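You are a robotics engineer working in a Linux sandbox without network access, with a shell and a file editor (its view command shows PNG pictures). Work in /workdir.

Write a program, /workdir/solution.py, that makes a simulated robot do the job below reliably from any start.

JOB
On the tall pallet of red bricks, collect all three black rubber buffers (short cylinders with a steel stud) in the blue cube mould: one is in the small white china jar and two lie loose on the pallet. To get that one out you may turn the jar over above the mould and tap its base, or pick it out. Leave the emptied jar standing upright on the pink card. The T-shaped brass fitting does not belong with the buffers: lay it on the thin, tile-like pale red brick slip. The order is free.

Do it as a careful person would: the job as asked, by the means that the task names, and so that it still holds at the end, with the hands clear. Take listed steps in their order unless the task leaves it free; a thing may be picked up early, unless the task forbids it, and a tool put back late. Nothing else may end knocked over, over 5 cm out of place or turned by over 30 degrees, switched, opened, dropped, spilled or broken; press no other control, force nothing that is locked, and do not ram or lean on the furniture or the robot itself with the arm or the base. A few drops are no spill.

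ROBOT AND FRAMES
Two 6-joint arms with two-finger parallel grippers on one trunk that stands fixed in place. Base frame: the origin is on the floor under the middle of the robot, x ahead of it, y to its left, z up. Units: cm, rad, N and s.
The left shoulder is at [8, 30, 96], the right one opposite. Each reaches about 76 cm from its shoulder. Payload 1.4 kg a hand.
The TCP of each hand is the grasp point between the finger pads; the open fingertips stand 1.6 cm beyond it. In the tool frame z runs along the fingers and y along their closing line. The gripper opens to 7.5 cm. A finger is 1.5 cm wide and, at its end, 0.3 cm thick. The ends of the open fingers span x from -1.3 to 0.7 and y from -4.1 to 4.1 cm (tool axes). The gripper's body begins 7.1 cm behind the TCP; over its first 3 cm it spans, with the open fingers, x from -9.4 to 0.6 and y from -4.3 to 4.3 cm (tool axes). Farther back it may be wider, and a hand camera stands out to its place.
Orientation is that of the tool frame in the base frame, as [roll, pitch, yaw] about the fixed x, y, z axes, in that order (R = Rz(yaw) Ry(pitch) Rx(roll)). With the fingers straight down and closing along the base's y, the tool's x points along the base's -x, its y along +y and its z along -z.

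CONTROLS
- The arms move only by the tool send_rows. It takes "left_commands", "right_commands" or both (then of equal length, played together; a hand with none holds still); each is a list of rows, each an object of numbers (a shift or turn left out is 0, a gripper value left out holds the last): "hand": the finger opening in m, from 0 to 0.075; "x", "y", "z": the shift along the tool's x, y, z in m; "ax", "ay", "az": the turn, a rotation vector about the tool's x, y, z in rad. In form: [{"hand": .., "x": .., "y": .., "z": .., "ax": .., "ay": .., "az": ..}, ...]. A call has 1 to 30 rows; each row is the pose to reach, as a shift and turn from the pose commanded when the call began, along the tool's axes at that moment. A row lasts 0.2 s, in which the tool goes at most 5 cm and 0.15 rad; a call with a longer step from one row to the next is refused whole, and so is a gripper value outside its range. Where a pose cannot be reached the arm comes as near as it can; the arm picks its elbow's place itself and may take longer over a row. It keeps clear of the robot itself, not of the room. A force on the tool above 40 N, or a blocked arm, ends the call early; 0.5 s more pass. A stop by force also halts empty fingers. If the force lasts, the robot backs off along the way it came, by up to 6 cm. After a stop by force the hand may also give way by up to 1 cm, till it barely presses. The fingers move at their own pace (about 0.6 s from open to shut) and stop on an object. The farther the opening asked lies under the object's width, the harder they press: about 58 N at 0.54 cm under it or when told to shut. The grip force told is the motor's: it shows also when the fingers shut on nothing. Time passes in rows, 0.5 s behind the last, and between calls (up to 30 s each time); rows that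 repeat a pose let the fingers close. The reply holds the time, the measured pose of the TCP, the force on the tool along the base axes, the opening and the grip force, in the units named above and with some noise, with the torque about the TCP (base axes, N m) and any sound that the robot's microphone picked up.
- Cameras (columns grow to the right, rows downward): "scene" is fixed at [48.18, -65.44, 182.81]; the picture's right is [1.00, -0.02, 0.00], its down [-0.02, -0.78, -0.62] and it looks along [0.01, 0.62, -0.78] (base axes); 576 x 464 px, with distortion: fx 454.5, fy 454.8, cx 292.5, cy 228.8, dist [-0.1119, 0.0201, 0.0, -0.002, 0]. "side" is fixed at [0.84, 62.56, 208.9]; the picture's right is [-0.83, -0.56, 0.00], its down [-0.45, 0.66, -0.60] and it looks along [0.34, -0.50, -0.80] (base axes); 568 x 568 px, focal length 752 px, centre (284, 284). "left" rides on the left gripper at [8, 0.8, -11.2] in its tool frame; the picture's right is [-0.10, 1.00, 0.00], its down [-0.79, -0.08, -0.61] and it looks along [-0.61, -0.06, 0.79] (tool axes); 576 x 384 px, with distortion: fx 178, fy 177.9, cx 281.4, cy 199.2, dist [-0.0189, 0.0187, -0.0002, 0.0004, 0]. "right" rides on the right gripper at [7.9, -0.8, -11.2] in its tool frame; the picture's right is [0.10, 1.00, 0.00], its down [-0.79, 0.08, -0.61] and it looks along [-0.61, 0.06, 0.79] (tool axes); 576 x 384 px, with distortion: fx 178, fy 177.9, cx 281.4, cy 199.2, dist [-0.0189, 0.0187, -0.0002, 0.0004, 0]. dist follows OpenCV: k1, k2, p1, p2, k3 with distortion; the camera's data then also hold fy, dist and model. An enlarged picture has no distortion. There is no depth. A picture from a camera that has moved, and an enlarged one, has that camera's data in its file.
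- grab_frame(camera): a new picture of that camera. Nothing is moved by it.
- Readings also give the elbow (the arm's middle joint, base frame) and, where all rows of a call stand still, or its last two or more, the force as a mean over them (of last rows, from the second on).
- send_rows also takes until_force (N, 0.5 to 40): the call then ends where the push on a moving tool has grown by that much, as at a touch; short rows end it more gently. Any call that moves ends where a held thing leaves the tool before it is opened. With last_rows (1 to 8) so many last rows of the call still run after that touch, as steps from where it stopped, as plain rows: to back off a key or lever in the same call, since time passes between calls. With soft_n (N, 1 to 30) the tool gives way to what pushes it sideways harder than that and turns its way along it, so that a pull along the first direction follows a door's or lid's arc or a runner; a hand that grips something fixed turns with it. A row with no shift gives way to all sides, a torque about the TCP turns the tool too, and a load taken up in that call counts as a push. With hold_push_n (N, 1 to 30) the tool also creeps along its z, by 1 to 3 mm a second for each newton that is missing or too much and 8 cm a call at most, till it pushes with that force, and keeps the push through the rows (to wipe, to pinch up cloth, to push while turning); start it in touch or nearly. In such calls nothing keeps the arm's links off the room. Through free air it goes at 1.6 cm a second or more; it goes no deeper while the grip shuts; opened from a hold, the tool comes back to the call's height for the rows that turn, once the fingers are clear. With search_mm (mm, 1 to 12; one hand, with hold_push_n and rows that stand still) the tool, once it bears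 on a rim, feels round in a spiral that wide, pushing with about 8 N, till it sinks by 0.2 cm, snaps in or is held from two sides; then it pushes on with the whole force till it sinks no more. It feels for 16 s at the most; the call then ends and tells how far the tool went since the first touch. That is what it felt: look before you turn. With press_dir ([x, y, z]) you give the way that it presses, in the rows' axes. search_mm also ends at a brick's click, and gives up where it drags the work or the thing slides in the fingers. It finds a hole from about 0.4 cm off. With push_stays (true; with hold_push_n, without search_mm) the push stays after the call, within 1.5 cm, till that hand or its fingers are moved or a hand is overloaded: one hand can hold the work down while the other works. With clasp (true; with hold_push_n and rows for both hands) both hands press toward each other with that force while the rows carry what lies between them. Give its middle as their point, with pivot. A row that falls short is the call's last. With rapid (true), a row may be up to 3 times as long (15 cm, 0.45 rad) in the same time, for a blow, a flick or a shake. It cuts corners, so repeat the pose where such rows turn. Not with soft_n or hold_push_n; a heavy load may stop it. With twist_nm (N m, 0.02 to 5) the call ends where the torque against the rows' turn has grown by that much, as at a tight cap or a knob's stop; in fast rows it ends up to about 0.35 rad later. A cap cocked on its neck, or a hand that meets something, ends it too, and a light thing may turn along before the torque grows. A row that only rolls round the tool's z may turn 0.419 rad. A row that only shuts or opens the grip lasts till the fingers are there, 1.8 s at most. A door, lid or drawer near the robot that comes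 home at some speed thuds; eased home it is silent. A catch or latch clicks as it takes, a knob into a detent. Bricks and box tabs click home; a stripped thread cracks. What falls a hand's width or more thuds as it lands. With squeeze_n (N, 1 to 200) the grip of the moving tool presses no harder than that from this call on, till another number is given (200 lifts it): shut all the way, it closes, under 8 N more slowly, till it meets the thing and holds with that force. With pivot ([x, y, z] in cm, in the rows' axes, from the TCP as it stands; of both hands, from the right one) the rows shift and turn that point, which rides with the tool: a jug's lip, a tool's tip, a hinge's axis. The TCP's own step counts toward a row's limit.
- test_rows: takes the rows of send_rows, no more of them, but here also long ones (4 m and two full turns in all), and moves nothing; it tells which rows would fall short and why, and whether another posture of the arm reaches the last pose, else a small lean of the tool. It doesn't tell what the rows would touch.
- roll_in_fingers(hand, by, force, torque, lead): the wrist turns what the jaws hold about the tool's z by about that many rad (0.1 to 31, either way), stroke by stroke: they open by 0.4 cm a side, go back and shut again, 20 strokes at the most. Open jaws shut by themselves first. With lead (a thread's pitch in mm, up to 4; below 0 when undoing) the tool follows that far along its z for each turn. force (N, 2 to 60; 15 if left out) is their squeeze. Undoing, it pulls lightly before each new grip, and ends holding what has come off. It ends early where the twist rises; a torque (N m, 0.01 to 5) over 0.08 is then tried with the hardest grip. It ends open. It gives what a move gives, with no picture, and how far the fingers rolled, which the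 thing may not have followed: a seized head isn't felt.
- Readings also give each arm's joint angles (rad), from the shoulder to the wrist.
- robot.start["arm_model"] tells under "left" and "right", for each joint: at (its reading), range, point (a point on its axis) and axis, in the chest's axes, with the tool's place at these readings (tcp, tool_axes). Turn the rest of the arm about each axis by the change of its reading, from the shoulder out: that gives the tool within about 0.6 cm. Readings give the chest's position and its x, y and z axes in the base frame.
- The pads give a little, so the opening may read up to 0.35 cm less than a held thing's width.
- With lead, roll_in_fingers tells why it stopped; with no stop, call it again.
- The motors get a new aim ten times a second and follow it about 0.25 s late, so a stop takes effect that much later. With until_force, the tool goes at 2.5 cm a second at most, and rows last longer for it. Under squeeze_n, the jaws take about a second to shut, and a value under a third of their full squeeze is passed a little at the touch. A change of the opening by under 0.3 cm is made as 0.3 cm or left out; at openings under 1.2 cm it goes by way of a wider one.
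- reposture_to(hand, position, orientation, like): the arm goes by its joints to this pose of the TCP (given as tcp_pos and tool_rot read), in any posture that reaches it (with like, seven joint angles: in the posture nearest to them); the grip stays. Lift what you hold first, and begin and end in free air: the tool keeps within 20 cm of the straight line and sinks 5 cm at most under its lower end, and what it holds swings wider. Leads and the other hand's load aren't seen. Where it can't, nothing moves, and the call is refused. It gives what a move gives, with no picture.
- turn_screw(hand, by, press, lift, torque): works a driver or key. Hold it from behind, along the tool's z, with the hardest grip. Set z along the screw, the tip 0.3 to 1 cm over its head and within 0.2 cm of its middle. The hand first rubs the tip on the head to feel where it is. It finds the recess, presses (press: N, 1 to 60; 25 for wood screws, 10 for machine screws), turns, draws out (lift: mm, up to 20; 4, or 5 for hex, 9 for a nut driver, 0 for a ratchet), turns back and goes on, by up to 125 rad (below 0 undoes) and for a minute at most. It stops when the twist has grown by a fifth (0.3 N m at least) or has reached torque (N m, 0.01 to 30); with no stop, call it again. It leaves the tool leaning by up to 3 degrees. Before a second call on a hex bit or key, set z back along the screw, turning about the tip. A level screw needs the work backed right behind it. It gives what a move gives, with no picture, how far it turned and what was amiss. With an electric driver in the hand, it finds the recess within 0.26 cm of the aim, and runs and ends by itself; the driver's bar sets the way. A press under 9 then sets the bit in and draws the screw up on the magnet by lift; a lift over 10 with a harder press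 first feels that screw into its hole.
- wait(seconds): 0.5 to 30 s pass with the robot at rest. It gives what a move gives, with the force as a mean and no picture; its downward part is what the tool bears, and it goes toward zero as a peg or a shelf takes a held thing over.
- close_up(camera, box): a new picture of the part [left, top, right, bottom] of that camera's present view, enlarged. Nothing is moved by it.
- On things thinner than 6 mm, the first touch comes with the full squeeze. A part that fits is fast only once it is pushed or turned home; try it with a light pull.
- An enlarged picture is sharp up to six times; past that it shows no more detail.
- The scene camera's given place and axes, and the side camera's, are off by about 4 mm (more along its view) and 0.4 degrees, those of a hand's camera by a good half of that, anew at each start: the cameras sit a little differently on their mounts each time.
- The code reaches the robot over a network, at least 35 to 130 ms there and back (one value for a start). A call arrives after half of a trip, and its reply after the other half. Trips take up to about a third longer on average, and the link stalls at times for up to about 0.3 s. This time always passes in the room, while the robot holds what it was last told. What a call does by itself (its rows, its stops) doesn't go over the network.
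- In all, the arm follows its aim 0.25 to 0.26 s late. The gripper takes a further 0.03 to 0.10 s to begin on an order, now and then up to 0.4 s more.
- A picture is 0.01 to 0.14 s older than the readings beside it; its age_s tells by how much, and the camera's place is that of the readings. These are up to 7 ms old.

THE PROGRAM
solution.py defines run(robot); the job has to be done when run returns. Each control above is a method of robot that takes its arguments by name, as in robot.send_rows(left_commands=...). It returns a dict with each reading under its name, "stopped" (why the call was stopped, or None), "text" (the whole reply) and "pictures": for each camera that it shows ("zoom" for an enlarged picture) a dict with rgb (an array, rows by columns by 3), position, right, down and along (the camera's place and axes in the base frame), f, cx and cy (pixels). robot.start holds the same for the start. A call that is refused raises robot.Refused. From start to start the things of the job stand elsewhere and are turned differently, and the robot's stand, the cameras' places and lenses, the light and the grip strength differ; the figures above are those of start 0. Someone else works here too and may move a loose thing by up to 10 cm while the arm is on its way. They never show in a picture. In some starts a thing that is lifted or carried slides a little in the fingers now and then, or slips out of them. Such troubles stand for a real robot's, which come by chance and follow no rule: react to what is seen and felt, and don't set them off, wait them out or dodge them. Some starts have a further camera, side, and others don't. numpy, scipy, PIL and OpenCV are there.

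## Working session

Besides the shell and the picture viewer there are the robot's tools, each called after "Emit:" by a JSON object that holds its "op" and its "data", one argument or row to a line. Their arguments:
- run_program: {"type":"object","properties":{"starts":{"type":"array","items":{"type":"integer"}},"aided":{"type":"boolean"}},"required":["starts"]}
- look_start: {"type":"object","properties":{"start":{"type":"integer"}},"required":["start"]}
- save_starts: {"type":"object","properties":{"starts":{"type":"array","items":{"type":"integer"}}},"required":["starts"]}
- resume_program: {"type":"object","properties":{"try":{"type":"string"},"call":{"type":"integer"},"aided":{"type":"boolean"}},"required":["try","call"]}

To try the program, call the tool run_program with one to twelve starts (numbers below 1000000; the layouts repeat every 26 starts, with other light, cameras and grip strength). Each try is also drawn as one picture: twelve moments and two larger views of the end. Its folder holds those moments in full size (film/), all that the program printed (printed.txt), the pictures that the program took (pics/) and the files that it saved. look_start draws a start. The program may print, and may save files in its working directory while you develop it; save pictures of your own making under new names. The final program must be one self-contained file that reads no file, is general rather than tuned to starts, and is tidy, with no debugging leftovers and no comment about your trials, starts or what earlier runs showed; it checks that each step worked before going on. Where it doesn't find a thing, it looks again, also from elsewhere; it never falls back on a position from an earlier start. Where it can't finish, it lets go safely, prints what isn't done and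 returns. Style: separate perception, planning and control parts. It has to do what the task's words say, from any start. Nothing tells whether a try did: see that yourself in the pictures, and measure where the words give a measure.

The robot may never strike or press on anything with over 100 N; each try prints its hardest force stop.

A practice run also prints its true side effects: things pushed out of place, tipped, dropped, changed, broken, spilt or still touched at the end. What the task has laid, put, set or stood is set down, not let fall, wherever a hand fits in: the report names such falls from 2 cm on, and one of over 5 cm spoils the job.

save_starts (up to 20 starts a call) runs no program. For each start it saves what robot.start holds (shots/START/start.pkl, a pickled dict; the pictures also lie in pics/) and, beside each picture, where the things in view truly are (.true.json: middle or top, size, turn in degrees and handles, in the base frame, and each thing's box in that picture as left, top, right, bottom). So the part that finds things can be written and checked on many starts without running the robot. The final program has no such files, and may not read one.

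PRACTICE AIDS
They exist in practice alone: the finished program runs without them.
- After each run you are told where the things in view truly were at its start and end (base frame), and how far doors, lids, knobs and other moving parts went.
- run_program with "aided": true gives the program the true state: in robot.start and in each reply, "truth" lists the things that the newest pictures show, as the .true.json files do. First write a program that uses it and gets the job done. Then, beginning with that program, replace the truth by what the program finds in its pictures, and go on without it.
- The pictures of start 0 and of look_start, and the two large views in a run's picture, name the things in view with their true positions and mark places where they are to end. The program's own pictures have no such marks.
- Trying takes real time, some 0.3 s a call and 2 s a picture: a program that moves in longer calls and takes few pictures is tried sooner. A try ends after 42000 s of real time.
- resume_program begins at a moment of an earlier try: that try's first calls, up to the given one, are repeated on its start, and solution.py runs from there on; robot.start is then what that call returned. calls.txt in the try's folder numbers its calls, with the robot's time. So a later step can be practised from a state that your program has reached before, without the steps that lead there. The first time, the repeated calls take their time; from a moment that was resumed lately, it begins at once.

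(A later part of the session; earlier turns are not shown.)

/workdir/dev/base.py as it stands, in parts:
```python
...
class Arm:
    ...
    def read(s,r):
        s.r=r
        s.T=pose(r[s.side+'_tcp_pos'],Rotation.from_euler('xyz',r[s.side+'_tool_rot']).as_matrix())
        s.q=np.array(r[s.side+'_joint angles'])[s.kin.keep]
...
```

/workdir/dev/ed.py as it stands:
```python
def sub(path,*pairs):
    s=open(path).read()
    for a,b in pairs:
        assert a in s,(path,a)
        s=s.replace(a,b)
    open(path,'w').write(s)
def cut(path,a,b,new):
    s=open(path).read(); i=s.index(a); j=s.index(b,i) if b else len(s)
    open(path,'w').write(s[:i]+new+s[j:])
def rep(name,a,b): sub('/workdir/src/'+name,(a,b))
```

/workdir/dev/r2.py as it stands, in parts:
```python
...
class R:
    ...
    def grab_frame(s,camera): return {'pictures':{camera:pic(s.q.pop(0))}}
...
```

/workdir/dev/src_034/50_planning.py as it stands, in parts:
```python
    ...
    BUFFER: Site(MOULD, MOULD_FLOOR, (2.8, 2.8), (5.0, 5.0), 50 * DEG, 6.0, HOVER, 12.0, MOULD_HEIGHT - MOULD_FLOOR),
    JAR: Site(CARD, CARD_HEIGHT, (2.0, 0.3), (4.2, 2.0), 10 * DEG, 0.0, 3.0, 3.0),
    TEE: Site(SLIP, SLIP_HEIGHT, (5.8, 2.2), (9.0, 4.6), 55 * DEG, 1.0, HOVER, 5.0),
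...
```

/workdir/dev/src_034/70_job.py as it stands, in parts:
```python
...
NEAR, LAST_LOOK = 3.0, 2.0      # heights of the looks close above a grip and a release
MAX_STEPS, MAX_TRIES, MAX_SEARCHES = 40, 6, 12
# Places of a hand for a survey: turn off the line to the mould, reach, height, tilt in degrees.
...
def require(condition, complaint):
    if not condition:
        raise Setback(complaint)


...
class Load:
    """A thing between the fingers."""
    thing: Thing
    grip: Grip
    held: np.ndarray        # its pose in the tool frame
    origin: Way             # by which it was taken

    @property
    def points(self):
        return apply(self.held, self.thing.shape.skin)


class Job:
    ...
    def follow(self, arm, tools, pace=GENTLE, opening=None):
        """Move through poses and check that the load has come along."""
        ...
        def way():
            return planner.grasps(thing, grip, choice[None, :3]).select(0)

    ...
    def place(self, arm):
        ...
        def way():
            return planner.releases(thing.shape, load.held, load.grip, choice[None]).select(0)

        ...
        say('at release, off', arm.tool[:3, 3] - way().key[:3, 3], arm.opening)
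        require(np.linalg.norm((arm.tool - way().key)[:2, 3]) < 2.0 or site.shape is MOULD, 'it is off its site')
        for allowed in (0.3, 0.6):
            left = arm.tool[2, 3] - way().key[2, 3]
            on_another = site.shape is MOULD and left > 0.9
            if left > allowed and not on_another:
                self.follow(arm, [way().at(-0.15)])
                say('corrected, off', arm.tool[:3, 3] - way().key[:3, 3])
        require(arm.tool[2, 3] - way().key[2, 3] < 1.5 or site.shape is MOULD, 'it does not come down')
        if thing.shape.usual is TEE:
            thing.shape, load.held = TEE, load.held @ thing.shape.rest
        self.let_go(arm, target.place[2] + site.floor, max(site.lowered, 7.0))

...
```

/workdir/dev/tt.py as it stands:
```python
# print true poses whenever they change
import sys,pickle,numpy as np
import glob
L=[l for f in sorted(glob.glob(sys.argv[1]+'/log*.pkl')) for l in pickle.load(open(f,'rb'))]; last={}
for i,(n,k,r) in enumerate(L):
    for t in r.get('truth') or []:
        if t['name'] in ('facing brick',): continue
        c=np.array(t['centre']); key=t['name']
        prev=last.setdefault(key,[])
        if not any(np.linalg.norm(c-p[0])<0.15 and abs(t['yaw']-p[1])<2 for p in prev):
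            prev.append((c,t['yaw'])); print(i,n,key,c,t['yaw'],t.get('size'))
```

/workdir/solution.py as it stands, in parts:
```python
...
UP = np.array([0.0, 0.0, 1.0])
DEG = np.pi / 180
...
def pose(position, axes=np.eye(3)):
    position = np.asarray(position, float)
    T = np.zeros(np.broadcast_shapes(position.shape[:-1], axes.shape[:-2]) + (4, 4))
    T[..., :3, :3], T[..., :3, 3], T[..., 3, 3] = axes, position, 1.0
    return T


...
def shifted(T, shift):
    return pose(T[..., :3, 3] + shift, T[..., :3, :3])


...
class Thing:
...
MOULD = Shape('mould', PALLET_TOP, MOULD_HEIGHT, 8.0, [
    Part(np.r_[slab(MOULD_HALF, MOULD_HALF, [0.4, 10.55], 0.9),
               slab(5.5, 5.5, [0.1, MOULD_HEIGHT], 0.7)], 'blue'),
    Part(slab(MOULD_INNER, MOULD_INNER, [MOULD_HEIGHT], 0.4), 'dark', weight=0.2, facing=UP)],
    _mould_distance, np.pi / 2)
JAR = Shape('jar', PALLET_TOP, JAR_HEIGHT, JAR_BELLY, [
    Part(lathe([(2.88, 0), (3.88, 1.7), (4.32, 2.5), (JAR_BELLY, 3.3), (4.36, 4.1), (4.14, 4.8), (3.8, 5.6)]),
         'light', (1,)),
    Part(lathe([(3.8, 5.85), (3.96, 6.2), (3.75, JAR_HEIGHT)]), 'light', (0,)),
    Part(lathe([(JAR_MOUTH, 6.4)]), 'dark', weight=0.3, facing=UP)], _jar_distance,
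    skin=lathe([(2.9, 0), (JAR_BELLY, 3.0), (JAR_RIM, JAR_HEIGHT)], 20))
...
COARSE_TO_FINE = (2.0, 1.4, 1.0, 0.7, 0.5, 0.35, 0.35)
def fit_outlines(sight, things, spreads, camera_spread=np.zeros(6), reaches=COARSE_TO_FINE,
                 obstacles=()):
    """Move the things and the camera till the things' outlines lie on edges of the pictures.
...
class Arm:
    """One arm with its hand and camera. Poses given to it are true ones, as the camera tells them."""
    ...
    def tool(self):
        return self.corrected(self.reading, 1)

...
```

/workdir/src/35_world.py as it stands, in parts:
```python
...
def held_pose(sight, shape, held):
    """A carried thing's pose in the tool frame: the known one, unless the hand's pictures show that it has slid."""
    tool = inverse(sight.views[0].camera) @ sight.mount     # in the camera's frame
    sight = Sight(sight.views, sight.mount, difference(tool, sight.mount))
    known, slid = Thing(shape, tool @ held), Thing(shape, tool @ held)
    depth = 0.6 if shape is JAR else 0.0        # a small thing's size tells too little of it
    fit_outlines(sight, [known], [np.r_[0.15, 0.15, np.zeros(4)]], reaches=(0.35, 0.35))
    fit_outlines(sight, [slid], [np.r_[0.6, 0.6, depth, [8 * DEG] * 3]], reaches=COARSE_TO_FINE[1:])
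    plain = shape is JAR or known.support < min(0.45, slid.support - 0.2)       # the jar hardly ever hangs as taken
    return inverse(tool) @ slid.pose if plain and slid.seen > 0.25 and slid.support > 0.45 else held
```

```bash
cd /workdir && python - <<'EOF'
exec(open('dev/ed.py').read())
rep('35_world.py', """    known, slid = Thing(shape, tool @ held), Thing(shape, tool @ held)
    depth = 0.6 if shape is JAR else 0.0        # a small thing's size tells too little of it
    fit_outlines(sight, [known], [np.r_[0.15, 0.15, np.zeros(4)]], reaches=(0.35, 0.35))
    fit_outlines(sight, [slid], [np.r_[0.6, 0.6, depth, [8 * DEG] * 3]], reaches=COARSE_TO_FINE[1:])
""", """    known = Thing(shape, tool @ held)
    trials = [Thing(shape, tool @ held @ pose(-UP * slide)) for slide in ((0, 1.2, 2.4) if shape is JAR else (0,))]
    depth = 0.6 if shape is JAR else 0.0        # a small thing's size tells too little of it
    fit_outlines(sight, [known], [np.r_[0.15, 0.15, np.zeros(4)]], reaches=(0.35, 0.35))
    for trial in trials:
        fit_outlines(sight, [trial], [np.r_[0.6, 0.6, depth, [8 * DEG] * 3]], reaches=COARSE_TO_FINE[1:])
    slid = max(trials, key=lambda trial: min(trial.support, 0.85))      # of those that fit well, the first
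""")
rep('70_job.py', """    origin: Way             # by which it was taken
""", """    origin: Way             # by which it was taken
    landings: int = 0       # how often it has been lowered onto its site
""")
rep('70_job.py', """        require(arm.tool[2, 3] - way().key[2, 3] < 1.5 or site.shape is MOULD, 'it does not come down')
""", """        load.landings += 1
        early = MAX_SLIDE if load.landings > 1 else MAX_SLIDE / 2       # it may have slid in the fingers unseen
        require(arm.tool[2, 3] - way().key[2, 3] < early or site.shape is MOULD, 'it does not come down')
""")
rep('70_job.py', """MAX_STEPS, MAX_TRIES""", """MAX_SLIDE = 3.0                 # how much lower than it was taken a load can hang
MAX_STEPS, MAX_TRIES""")
rep('50_planning.py', "10 * DEG, 0.0, 3.0, 3.0)", "10 * DEG, 0.0, 3.6, 3.6)")
EOF
cat > dev/sab4.py <<'EOF'


# ---- development only: take the jar by its lip unbeknown to the program (stands for a slide); drop it once in some starts ----
_set4 = Arm.set_fingers; _JARS = [0]
def _shallow(self, opening, **o):
    if o.get('squeeze_n') == 35:
        _JARS[0] += 1
        if _JARS[0] > 1 or not _drop4(self): self.follow([shifted(self.tool, UP * 1.6)])
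    _set4(self, opening, **o)
Arm.set_fingers = _shallow
def _drop4(arm): return int(arm.robot.start['pictures']['scene']['rgb'].sum()) % 2 == 0
_rise4 = Job.rise
def _rise(self, arm, height):
    load = arm.load
    first = load and load.thing.shape is JAR and not hasattr(load, 'met')
    if first:
        load.met = True
        if _JARS[0] > 1 or not _drop4(arm): load.held = load.held @ pose(UP * 1.9)
    _rise4(self, arm, height)
    if first and _JARS[0] == 1 and _drop4(arm):
        arm.follow([shifted(arm.tool, UP * 0.8)]); print('sabotage: jar dropped'); _set4(arm, 3.0); _set4(arm, 0.0)
Job.rise = _rise
EOF
./mk.sh; cat dev/sab4.py >> solution.py
```

```text
(no output)
```

Emit:
{"op": "run_program", "data": {
  "starts": [255,250,167,168,169],
  "aided": true
}}

```text
start 255: the program ran to its end; ended at 418 s after 163 calls; force stops 0; side effects: none; picture: runs/040_start255/film.png
truly, at the start (base frame, cm): rubber buffer middle [47.3, -6.9, 97.7], turned 90.0 degrees; empty cube mould middle [46.3, 12.9, 99.9], turned -1.0 degrees; rubber buffer middle [50.5, 29.8, 96.9], turned 24.0 degrees; rubber buffer middle [66.2, 31.0, 96.9], turned -170.0 degrees; sugar bowl middle [47.3, -6.9, 97.7], turned 90.0 degrees; index card middle [46.3, -31.8, 94.6], turned -7.0 degrees; brass tee middle [43.3, 23.8, 95.5], turned 172.0 degrees; brick slip middle [67.3, 1.5, 106.6], turned 151.0 degrees; facing brick middle [66.4, -22.6, 100.0], turned 179.0 degrees; facing brick middle [66.7, -29.2, 100.1], turned 179.0 degrees; facing brick middle [66.4, -16.0, 100.1], turned 179.0 degrees; facing brick middle [66.3, -35.8, 100.1], turned 179.0 degrees; facing brick middle [67.0, 17.0, 100.0], turned 180.0 degrees; facing brick middle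 [66.7, -9.4, 100.1], turned 180.0 degrees; facing brick middle [66.5, -42.4, 100.1], turned 179.0 degrees; facing brick middle [66.6, 10.4, 100.0], turned 180.0 degrees
truly, at the end (base frame, cm): rubber buffer middle [48.9, 14.4, 97.7], turned 131.0 degrees; empty cube mould middle [46.3, 12.9, 99.9], turned -1.0 degrees; rubber buffer middle [46.0, 10.4, 97.7], turned 15.0 degrees; rubber buffer middle [46.7, 13.5, 100.7], turned -168.0 degrees; sugar bowl middle [46.2, -31.9, 98.0], turned 63.0 degrees; index card middle [46.3, -31.9, 94.6], turned -7.0 degrees; brass tee middle [66.9, 1.9, 108.5], turned -90.0 degrees; brick slip middle [67.3, 1.5, 106.6], turned 151.0 degrees; facing brick middle [66.3, -35.8, 100.1], turned 179.0 degrees; facing brick middle [66.7, -29.2, 100.1], turned 179.0 degrees; facing brick middle [66.5, -42.4, 100.1], turned 179.0 degrees; facing brick middle [66.4, -22.6, 100.0], turned 179.0 degrees; facing brick middle [66.7, -15.5, 108.5], turned -179.0 degrees; facing brick middle [66.3, -49.0, 100.1], turned 179.0 degrees; facing brick middle [66.4, -16.0, 100.1], turned 179.0 degrees; facing brick middle [67.0, 17.0, 100.0], turned 180.0 degrees
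sabotage: jar dropped
place: it slipped out of the fingers
transfer: the jar is not in its place
Done.

start 250: the program ran to its end; ended at 551 s after 231 calls; force stops 0; side effects: mess sugar bowl tipped; picture: runs/040_start250/film.png
truly, at the start (base frame, cm): rubber buffer middle [45.7, -31.4, 97.7], turned 83.0 degrees; empty cube mould middle [46.9, -13.1, 99.9], turned 165.0 degrees; rubber buffer middle [46.2, -1.5, 96.9], turned -161.0 degrees; rubber buffer middle [66.5, 6.2, 96.9], turned 5.0 degrees; sugar bowl middle [45.7, -31.4, 97.7], turned 83.0 degrees; index card middle [43.0, -52.1, 94.6], turned 78.0 degrees; brass tee middle [54.7, -0.8, 95.5], turned -93.0 degrees; brick slip middle [66.6, -25.3, 106.6], turned 145.0 degrees; facing brick middle [63.0, -49.1, 100.0], turned 173.0 degrees; facing brick middle [62.6, -55.7, 100.1], turned 173.0 degrees; facing brick middle [63.7, -42.6, 100.1], turned 173.0 degrees; facing brick middle [64.1, -42.1, 108.5], turned 175.0 degrees; facing brick middle [61.5, -62.2, 100.1], turned 173.0 degrees; facing brick middle [64.8, -36.0, 100.1], turned 173.0 degrees; facing brick middle [61.0, -68.9, 100.1], turned 173.0 degrees; facing brick middle [65.3, -29.5, 100.1], turned 173.0 degrees
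truly, at the end (base frame, cm): rubber buffer middle [49.9, -11.4, 97.7], turned 61.0 degrees; empty cube mould middle [46.9, -13.1, 99.9], turned 165.0 degrees; rubber buffer middle [49.1, -16.2, 97.7], turned -165.0 degrees; rubber buffer middle [44.9, -11.7, 97.3], turned 59.0 degrees; sugar bowl middle [41.5, -27.4, 98.6], turned 41.0 degrees; index card middle [43.0, -52.1, 94.6], turned 78.0 degrees; brass tee middle [66.8, -25.1, 108.5], turned -88.0 degrees; brick slip middle [66.6, -25.3, 106.6], turned 145.0 degrees; facing brick middle [64.1, -42.1, 108.5], turned 175.0 degrees; facing brick middle [63.7, -42.6, 100.1], turned 173.0 degrees; facing brick middle [64.8, -36.0, 100.1], turned 173.0 degrees; facing brick middle [65.3, -29.5, 100.1], turned 173.0 degrees; facing brick middle [63.0, -49.1, 100.0], turned 173.0 degrees; facing brick middle [66.4, -22.9, 100.1], turned 173.0 degrees; facing brick middle [62.6, -55.7, 100.1], turned 173.0 degrees; facing brick middle [66.8, -16.4, 100.0], turned 173.0 degrees
sabotage: jar dropped
place: it slipped out of the fingers
transfer: the jar is not in its place
pick: it is not where it was
transfer: the jar is not in its place
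pick: it is not where it was
transfer: the jar is not in its place
pick: it is not where it was
transfer: the jar is not in its place
Not done: jar not found

start 167: the program ran to its end; ended at 475 s after 186 calls; force stops 0; side effects: none; picture: runs/040_start167/film.png
truly, at the start (base frame, cm): rubber buffer middle [50.3, -12.9, 97.7], turned 95.0 degrees; empty cube mould middle [47.6, -0.1, 99.9], turned 9.0 degrees; rubber buffer middle [45.3, 25.7, 96.9], turned 173.0 degrees; rubber buffer middle [53.4, 25.1, 96.9], turned -130.0 degrees; sugar bowl middle [50.3, -12.9, 97.7], turned 95.0 degrees; index card middle [51.1, -28.7, 94.6], turned -70.0 degrees; brass tee middle [44.6, 15.5, 95.5], turned 113.0 degrees; brick slip middle [69.5, -2.6, 106.6], turned 157.0 degrees; facing brick middle [67.6, 12.8, 100.0], turned -175.0 degrees; facing brick middle [70.9, -26.6, 100.0], turned -175.0 degrees; facing brick middle [71.9, -33.2, 100.1], turned -175.0 degrees; facing brick middle [67.9, 6.2, 100.0], turned -175.0 degrees; facing brick middle [72.1, -39.8, 100.1], turned -175.0 degrees; facing brick middle [69.9, -13.5, 100.1], turned -175.0 degrees
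truly, at the end (base frame, cm): rubber buffer middle [49.6, 1.6, 97.7], turned 72.0 degrees; empty cube mould middle [47.5, 0.2, 99.9], turned 9.0 degrees; rubber buffer middle [46.3, -2.7, 97.7], turned 173.0 degrees; rubber buffer middle [48.4, 0.0, 100.6], turned 178.0 degrees; sugar bowl middle [51.5, -28.8, 98.0], turned 155.0 degrees; index card middle [51.1, -28.7, 94.6], turned -70.0 degrees; brass tee middle [66.7, -2.3, 108.5], turned 114.0 degrees; brick slip middle [69.5, -2.6, 106.6], turned 157.0 degrees; facing brick middle [70.5, -19.6, 108.5], turned -173.0 degrees; facing brick middle [70.9, -26.6, 100.0], turned -175.0 degrees; facing brick middle [71.9, -33.2, 100.1], turned -175.0 degrees; facing brick middle [70.3, -20.2, 100.1], turned -175.0 degrees; facing brick middle [72.1, -39.8, 100.1], turned -175.0 degrees
sabotage: jar dropped
place: it slipped out of the fingers
transfer: the jar is not in its place
pick: the fingers missed it
transfer: the jar is not in its place
Done.

start 168: the program ran to its end; ended at 403 s after 158 calls; force stops 0; side effects: none; picture: runs/040_start168/film.png
truly, at the start (base frame, cm): rubber buffer middle [51.9, -9.8, 97.7], turned 84.0 degrees; empty cube mould middle [52.9, 5.1, 99.9], turned 84.0 degrees; rubber buffer middle [54.7, 27.1, 96.9], turned 84.0 degrees; rubber buffer middle [62.6, 23.7, 96.9], turned 84.0 degrees; sugar bowl middle [51.9, -9.8, 97.7], turned 84.0 degrees; index card middle [50.5, -22.8, 94.6], turned 84.0 degrees; brass tee middle [54.2, 18.1, 95.5], turned 84.0 degrees; brick slip middle [72.7, -3.5, 106.6], turned 146.0 degrees; facing brick middle [69.0, -34.0, 100.1], turned 174.0 degrees; facing brick middle [68.0, -40.4, 100.1], turned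 174.0 degrees; facing brick middle [69.4, -27.3, 100.0], turned 174.0 degrees; facing brick middle [70.0, -20.8, 100.1], turned 174.0 degrees; facing brick middle [67.6, -47.1, 100.1], turned 174.0 degrees; facing brick middle [66.8, -53.6, 100.1], turned 174.0 degrees; facing brick middle [71.0, -14.2, 100.1], turned 174.0 degrees
truly, at the end (base frame, cm): rubber buffer middle [56.2, 7.8, 97.7], turned 79.0 degrees; empty cube mould middle [53.0, 5.2, 99.9], turned 84.0 degrees; rubber buffer middle [55.3, 2.2, 97.7], turned 66.0 degrees; rubber buffer middle [50.4, 5.1, 97.7], turned 75.0 degrees; sugar bowl middle [50.5, -22.8, 98.0], turned 79.0 degrees; index card middle [50.5, -22.8, 94.6], turned 84.0 degrees; brass tee middle [67.7, -0.9, 108.5], turned 68.0 degrees; brick slip middle [72.7, -3.5, 106.6], turned 146.0 degrees; facing brick middle [68.0, -40.4, 100.1], turned 174.0 degrees; facing brick middle [69.0, -34.0, 100.1], turned 174.0 degrees; facing brick middle [69.4, -27.3, 100.0], turned 174.0 degrees; facing brick middle [67.6, -47.1, 100.1], turned 174.0 degrees; facing brick middle [70.4, -20.3, 108.5], turned 176.0 degrees; facing brick middle [66.8, -53.6, 100.1], turned 174.0 degrees; facing brick middle [70.0, -20.8, 100.1], turned 174.0 degrees
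pick: the fingers missed it
transfer: the jar is not in its place
Done.

start 169: the program ran to its end; ended at 342 s after 143 calls; force stops 0; side effects: none; picture: runs/040_start169/film.png
truly, at the start (base frame, cm): rubber buffer middle [52.5, -10.0, 97.7], turned 90.0 degrees; empty cube mould middle [52.1, 5.0, 99.9], turned 90.0 degrees; rubber buffer middle [51.8, 27.0, 96.9], turned 90.0 degrees; rubber buffer middle [59.9, 24.4, 96.9], turned 90.0 degrees; sugar bowl middle [52.5, -10.0, 97.7], turned 90.0 degrees; index card middle [52.4, -23.0, 94.6], turned 90.0 degrees; brass tee middle [52.1, 18.0, 95.5], turned 90.0 degrees; brick slip middle [72.6, -1.7, 106.6], turned 151.0 degrees; facing brick middle [71.6, -25.7, 100.0], turned 179.0 degrees; facing brick middle [71.9, -32.4, 100.1], turned 179.0 degrees; facing brick middle [71.5, -38.9, 100.1], turned 179.0 degrees; facing brick middle [71.6, -19.2, 100.1], turned 179.0 degrees
truly, at the end (base frame, cm): rubber buffer middle [55.2, 7.6, 97.7], turned 73.0 degrees; empty cube mould middle [52.1, 5.0, 99.9], turned 89.0 degrees; rubber buffer middle [54.9, 2.2, 97.7], turned 81.0 degrees; rubber buffer middle [50.4, 3.9, 97.7], turned 95.0 degrees; sugar bowl middle [52.3, -22.9, 98.0], turned 80.0 degrees; index card middle [52.4, -23.0, 94.6], turned 90.0 degrees; brass tee middle [67.9, 0.6, 108.5], turned 74.0 degrees; brick slip middle [72.6, -1.7, 106.6], turned 151.0 degrees; facing brick middle [71.5, -38.9, 100.1], turned 179.0 degrees; facing brick middle [71.9, -32.4, 100.1], turned 179.0 degrees; facing brick middle [71.6, -25.7, 100.0], turned 179.0 degrees; facing brick middle [71.9, -18.7, 108.5], turned -179.0 degrees; facing brick middle [71.7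, -45.6, 100.1], turned 179.0 degrees
Done.
```

```bash
cd /workdir && for s in 250 167 255 169; do echo == $s; python dev/tt.py runs/040_start$s | grep "bowl\|card" | cut -c1-62 | tr '\n' ';'; echo; done; grep -h "^held" runs/040_start169/trace.txt | sed -n 3,6p
cat > solution.py <<'EOF'
def run(robot):
    g = robot.grab_frame(camera='right')
    print(robot.start['right_tcp_pos'], robot.start['right_gripper_width'], [x for x in g['truth'] if 'bowl' in x['name']])
EOF
```

```text
== 250
0 start sugar bowl [ 45.7 -31.4  97.7] 83.0 [8.9, 8.9, 6.5];0 start index card [ 43.  -52.1  94.6] 78.0 [12.7, 7.6, 0.2];62 send_rows sugar bowl [ 45.4 -31.2  98.1] 86.0 [8.9, 8.9, 6.;63 send_rows sugar bowl [ 45.2 -31.  101.4] 86.0 [8.9, 8.9, 6.;64 send_rows sugar bowl [ 45.2 -31.  102.1] 86.0 [8.9, 8.9, 6.;65 send_rows sugar bowl [ 45.8 -26.6  98.6] 91.0 [8.9, 8.9, 6.;85 send_rows sugar bowl [ 46.1 -26.6  98.6] 99.0 [8.9, 8.9, 6.;89 send_rows sugar bowl [ 41.5 -27.4  98.6] 41.0 [8.9, 8.9, 6.;
== 167
0 start sugar bowl [ 50.3 -12.9  97.7] 95.0 [8.9, 8.9, 6.5];0 start index card [ 51.1 -28.7  94.6] -70.0 [12.7, 7.6, 0.2];64 send_rows sugar bowl [ 49.9 -12.8  98.2] 99.0 [8.9, 8.9, 6.;65 send_rows sugar bowl [ 49.5 -12.9 101.6] 100.0 [8.9, 8.9, 6;66 send_rows sugar bowl [ 49.5 -13.  102.9] 100.0 [8.9, 8.9, 6;67 send_rows sugar bowl [ 49.  -13.8  97.7] 99.0 [8.9, 8.9, 6.;94 send_rows sugar bowl [ 47.  -14.3  97.7] 175.0 [8.9, 8.9, 6;110 send_rows sugar bowl [ 46.6 -14.2  97.8] -173.0 [8.9, 8.9,;111 send_rows sugar bowl [ 46.6 -14.4  98. ] -174.0 [8.9, 8.9,;112 send_rows sugar bowl [ 47.4 -14.8  98.5] -175.0 [8.9, 8.9,;113 send_rows sugar bowl [ 49.9 -28.3  99. ] 165.0 [8.9, 8.9, ;117 send_rows sugar bowl [ 50.7 -28.8 101.5] 158.0 [8.9, 8.9, ;121 send_rows sugar bowl [ 51.1 -28.9  99.8] 155.0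 [8.9, 8.9, ;125 send_rows sugar bowl [ 51.5 -28.8  98. ] 155.0 [8.9, 8.9, ;
== 255
0 start sugar bowl [47.3 -6.9 97.7] 90.0 [8.9, 8.9, 6.5];0 start index card [ 46.3 -31.8  94.6] -7.0 [12.7, 7.6, 0.2];62 send_rows sugar bowl [47.  -7.3 98.2] 84.0 [8.9, 8.9, 6.5];63 send_rows sugar bowl [ 46.7  -7.6 101.3] 85.0 [8.9, 8.9, 6.;64 send_rows sugar bowl [ 46.7  -7.5 102.8] 85.0 [8.9, 8.9, 6.;65 send_rows sugar bowl [47.1 -6.5 98.5] 93.0 [8.9, 8.9, 6.5];66 send_rows sugar bowl [46.8 -7.7 97.7] 94.0 [8.9, 8.9, 6.5];93 send_rows sugar bowl [46.6 -8.  97.8] 88.0 [8.9, 8.9, 6.5];94 send_rows sugar bowl [46.4 -8.  98.4] 89.0 [8.9, 8.9, 6.5];95 send_rows sugar bowl [ 46.  -31.4  99.7] 55.0 [8.9, 8.9, 6.;99 send_rows sugar bowl [ 45.9 -31.7  99.9] 63.0 [8.9, 8.9, 6.;103 send_rows sugar bowl [ 46.3 -31.8  98. ] 63.0 [8.9, 8.9, 6;
== 169
0 start sugar bowl [ 52.5 -10.   97.7] 90.0 [8.9, 8.9, 6.5];0 start index card [ 52.4 -23.   94.6] 90.0 [12.7, 7.6, 0.2];61 send_rows sugar bowl [ 52.3 -10.   97.9] 88.0 [8.9, 8.9, 6.;62 send_rows sugar bowl [52.4 -9.8 99.8] 89.0 [8.9, 8.9, 6.5];63 send_rows sugar bowl [ 51.  -22.8  99.4] 74.0 [8.9, 8.9, 6.;67 send_rows sugar bowl [ 52.2 -23.   99.1] 80.0 [8.9, 8.9, 6.;71 send_rows sugar bowl [ 52.3 -22.9  98. ] 80.0 [8.9, 8.9, 6.;
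held [ 1.    0.58  1.87 -5.38 -0.15 -0.04] 0.45
held [ 0.01  0.   -0.02  0.54  0.18  1.95] 0.45
held [0. 0. 0. 0. 0. 0.] 0.58
held [0. 0. 0. 0. 0. 0.] 0.58
```

Emit:
{"op": "resume_program", "data": {
  "try": "036_start255",
  "call": 73,
  "aided": true
}}

```text
start 255: the program ran to its end; ended at 223 s after 1 calls; force stops 0; side effects: mess sugar bowl is still touched; picture: runs/041_start255/film.png
truly, at the start (base frame, cm): rubber buffer middle [47.3, -6.9, 97.7], turned 90.0 degrees; empty cube mould middle [46.3, 12.9, 99.9], turned -1.0 degrees; rubber buffer middle [50.5, 29.8, 96.9], turned 24.0 degrees; rubber buffer middle [66.2, 31.0, 96.9], turned -170.0 degrees; sugar bowl middle [47.3, -6.9, 97.7], turned 90.0 degrees; index card middle [46.3, -31.8, 94.6], turned -7.0 degrees; brass tee middle [43.3, 23.8, 95.5], turned 172.0 degrees; brick slip middle [67.3, 1.5, 106.6], turned 151.0 degrees; facing brick middle [66.4, -22.6, 100.0], turned 179.0 degrees; facing brick middle [66.7, -29.2, 100.1], turned 179.0 degrees; facing brick middle [66.4, -16.0, 100.1], turned 179.0 degrees; facing brick middle [66.3, -35.8, 100.1], turned 179.0 degrees; facing brick middle [67.0, 17.0, 100.0], turned 180.0 degrees; facing brick middle [66.7, -9.4, 100.1], turned 180.0 degrees; facing brick middle [66.5, -42.4, 100.1], turned 179.0 degrees; facing brick middle [66.6, 10.4, 100.0], turned 180.0 degrees
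truly, at the end (base frame, cm): empty cube mould middle [46.3, 12.9, 99.9], turned -1.0 degrees; rubber buffer middle [50.5, 29.8, 96.9], turned 24.0 degrees; rubber buffer middle [66.2, 31.0, 96.9], turned -170.0 degrees; sugar bowl middle [46.9, -7.6, 100.7], turned 81.0 degrees; index card middle [46.3, -31.8, 94.6], turned -7.0 degrees; brass tee middle [43.3, 23.8, 95.5], turned 172.0 degrees; brick slip middle [67.3, 1.5, 106.6], turned 151.0 degrees; facing brick middle [66.6, -2.8, 100.1], turned 180.0 degrees; facing brick middle [66.7, -9.4, 100.1], turned 180.0 degrees; facing brick middle [66.9, 3.8, 100.1], turned 179.0 degrees; facing brick middle [66.4, -16.0, 100.1], turned 179.0 degrees; facing brick middle [66.7, -15.5, 108.5], turned -179.0 degrees; facing brick middle [66.6, 10.4, 100.0], turned 180.0 degrees; facing brick middle [66.4, -22.6, 100.0], turned 179.0 degrees; facing brick middle [67.0, 17.0, 100.0], turned 180.0 degrees; facing brick middle [66.7, -29.2, 100.1], turned 179.0 degrees
[44.67, -4.53, 102.62] 0.69 [{'name': 'sugar bowl', 'centre': [46.9, -7.6, 100.7], 'size': [8.9, 8.9, 6.5], 'yaw': 81.0, 'tilt': 11, 'foot_top_z': [96.3, 105.1]}]
```

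```bash
cd /workdir && python - <<'EOF'
exec(open('dev/ed.py').read())
rep('50_planning.py', "10 * DEG, 0.0, 3.6, 3.6)", "10 * DEG, 0.0, 3.0, 3.0)")
EOF
./mkfinal.sh; python dev/unused.py | grep -v __init__; grep -n "say(\|trace(\|sabot\|truth\|open(\|pickle" solution.py; diff dev/final_034.py solution.py; cp solution.py dev/final_042.py; rm -rf dev/src_042; cp -r src dev/src_042
```

```text
1934 solution.py
undefined []
1011c1011,1012
<     known, slid = Thing(shape, tool @ held), Thing(shape, tool @ held)
---
>     known = Thing(shape, tool @ held)
>     trials = [Thing(shape, tool @ held @ pose(-UP * slide)) for slide in ((0, 1.2, 2.4) if shape is JAR else (0,))]
1014c1015,1017
<     fit_outlines(sight, [slid], [np.r_[0.6, 0.6, depth, [8 * DEG] * 3]], reaches=COARSE_TO_FINE[1:])
---
>     for trial in trials:
>         fit_outlines(sight, [trial], [np.r_[0.6, 0.6, depth, [8 * DEG] * 3]], reaches=COARSE_TO_FINE[1:])
>     slid = max(trials, key=lambda trial: min(trial.support, 0.85))      # of those that fit well, the first
1549a1553
> MAX_SLIDE = 3.0                 # how much lower than it was taken a load can hang
1575a1580
>     landings: int = 0       # how often it has been lowered onto its site
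1815c1820,1822
<         require(arm.tool[2, 3] - way().key[2, 3] < 1.5 or site.shape is MOULD, 'it does not come down')
---
>         load.landings += 1
>         early = MAX_SLIDE if load.landings > 1 else MAX_SLIDE / 2       # it may have slid in the fingers unseen
>         require(arm.tool[2, 3] - way().key[2, 3] < early or site.shape is MOULD, 'it does not come down')
```

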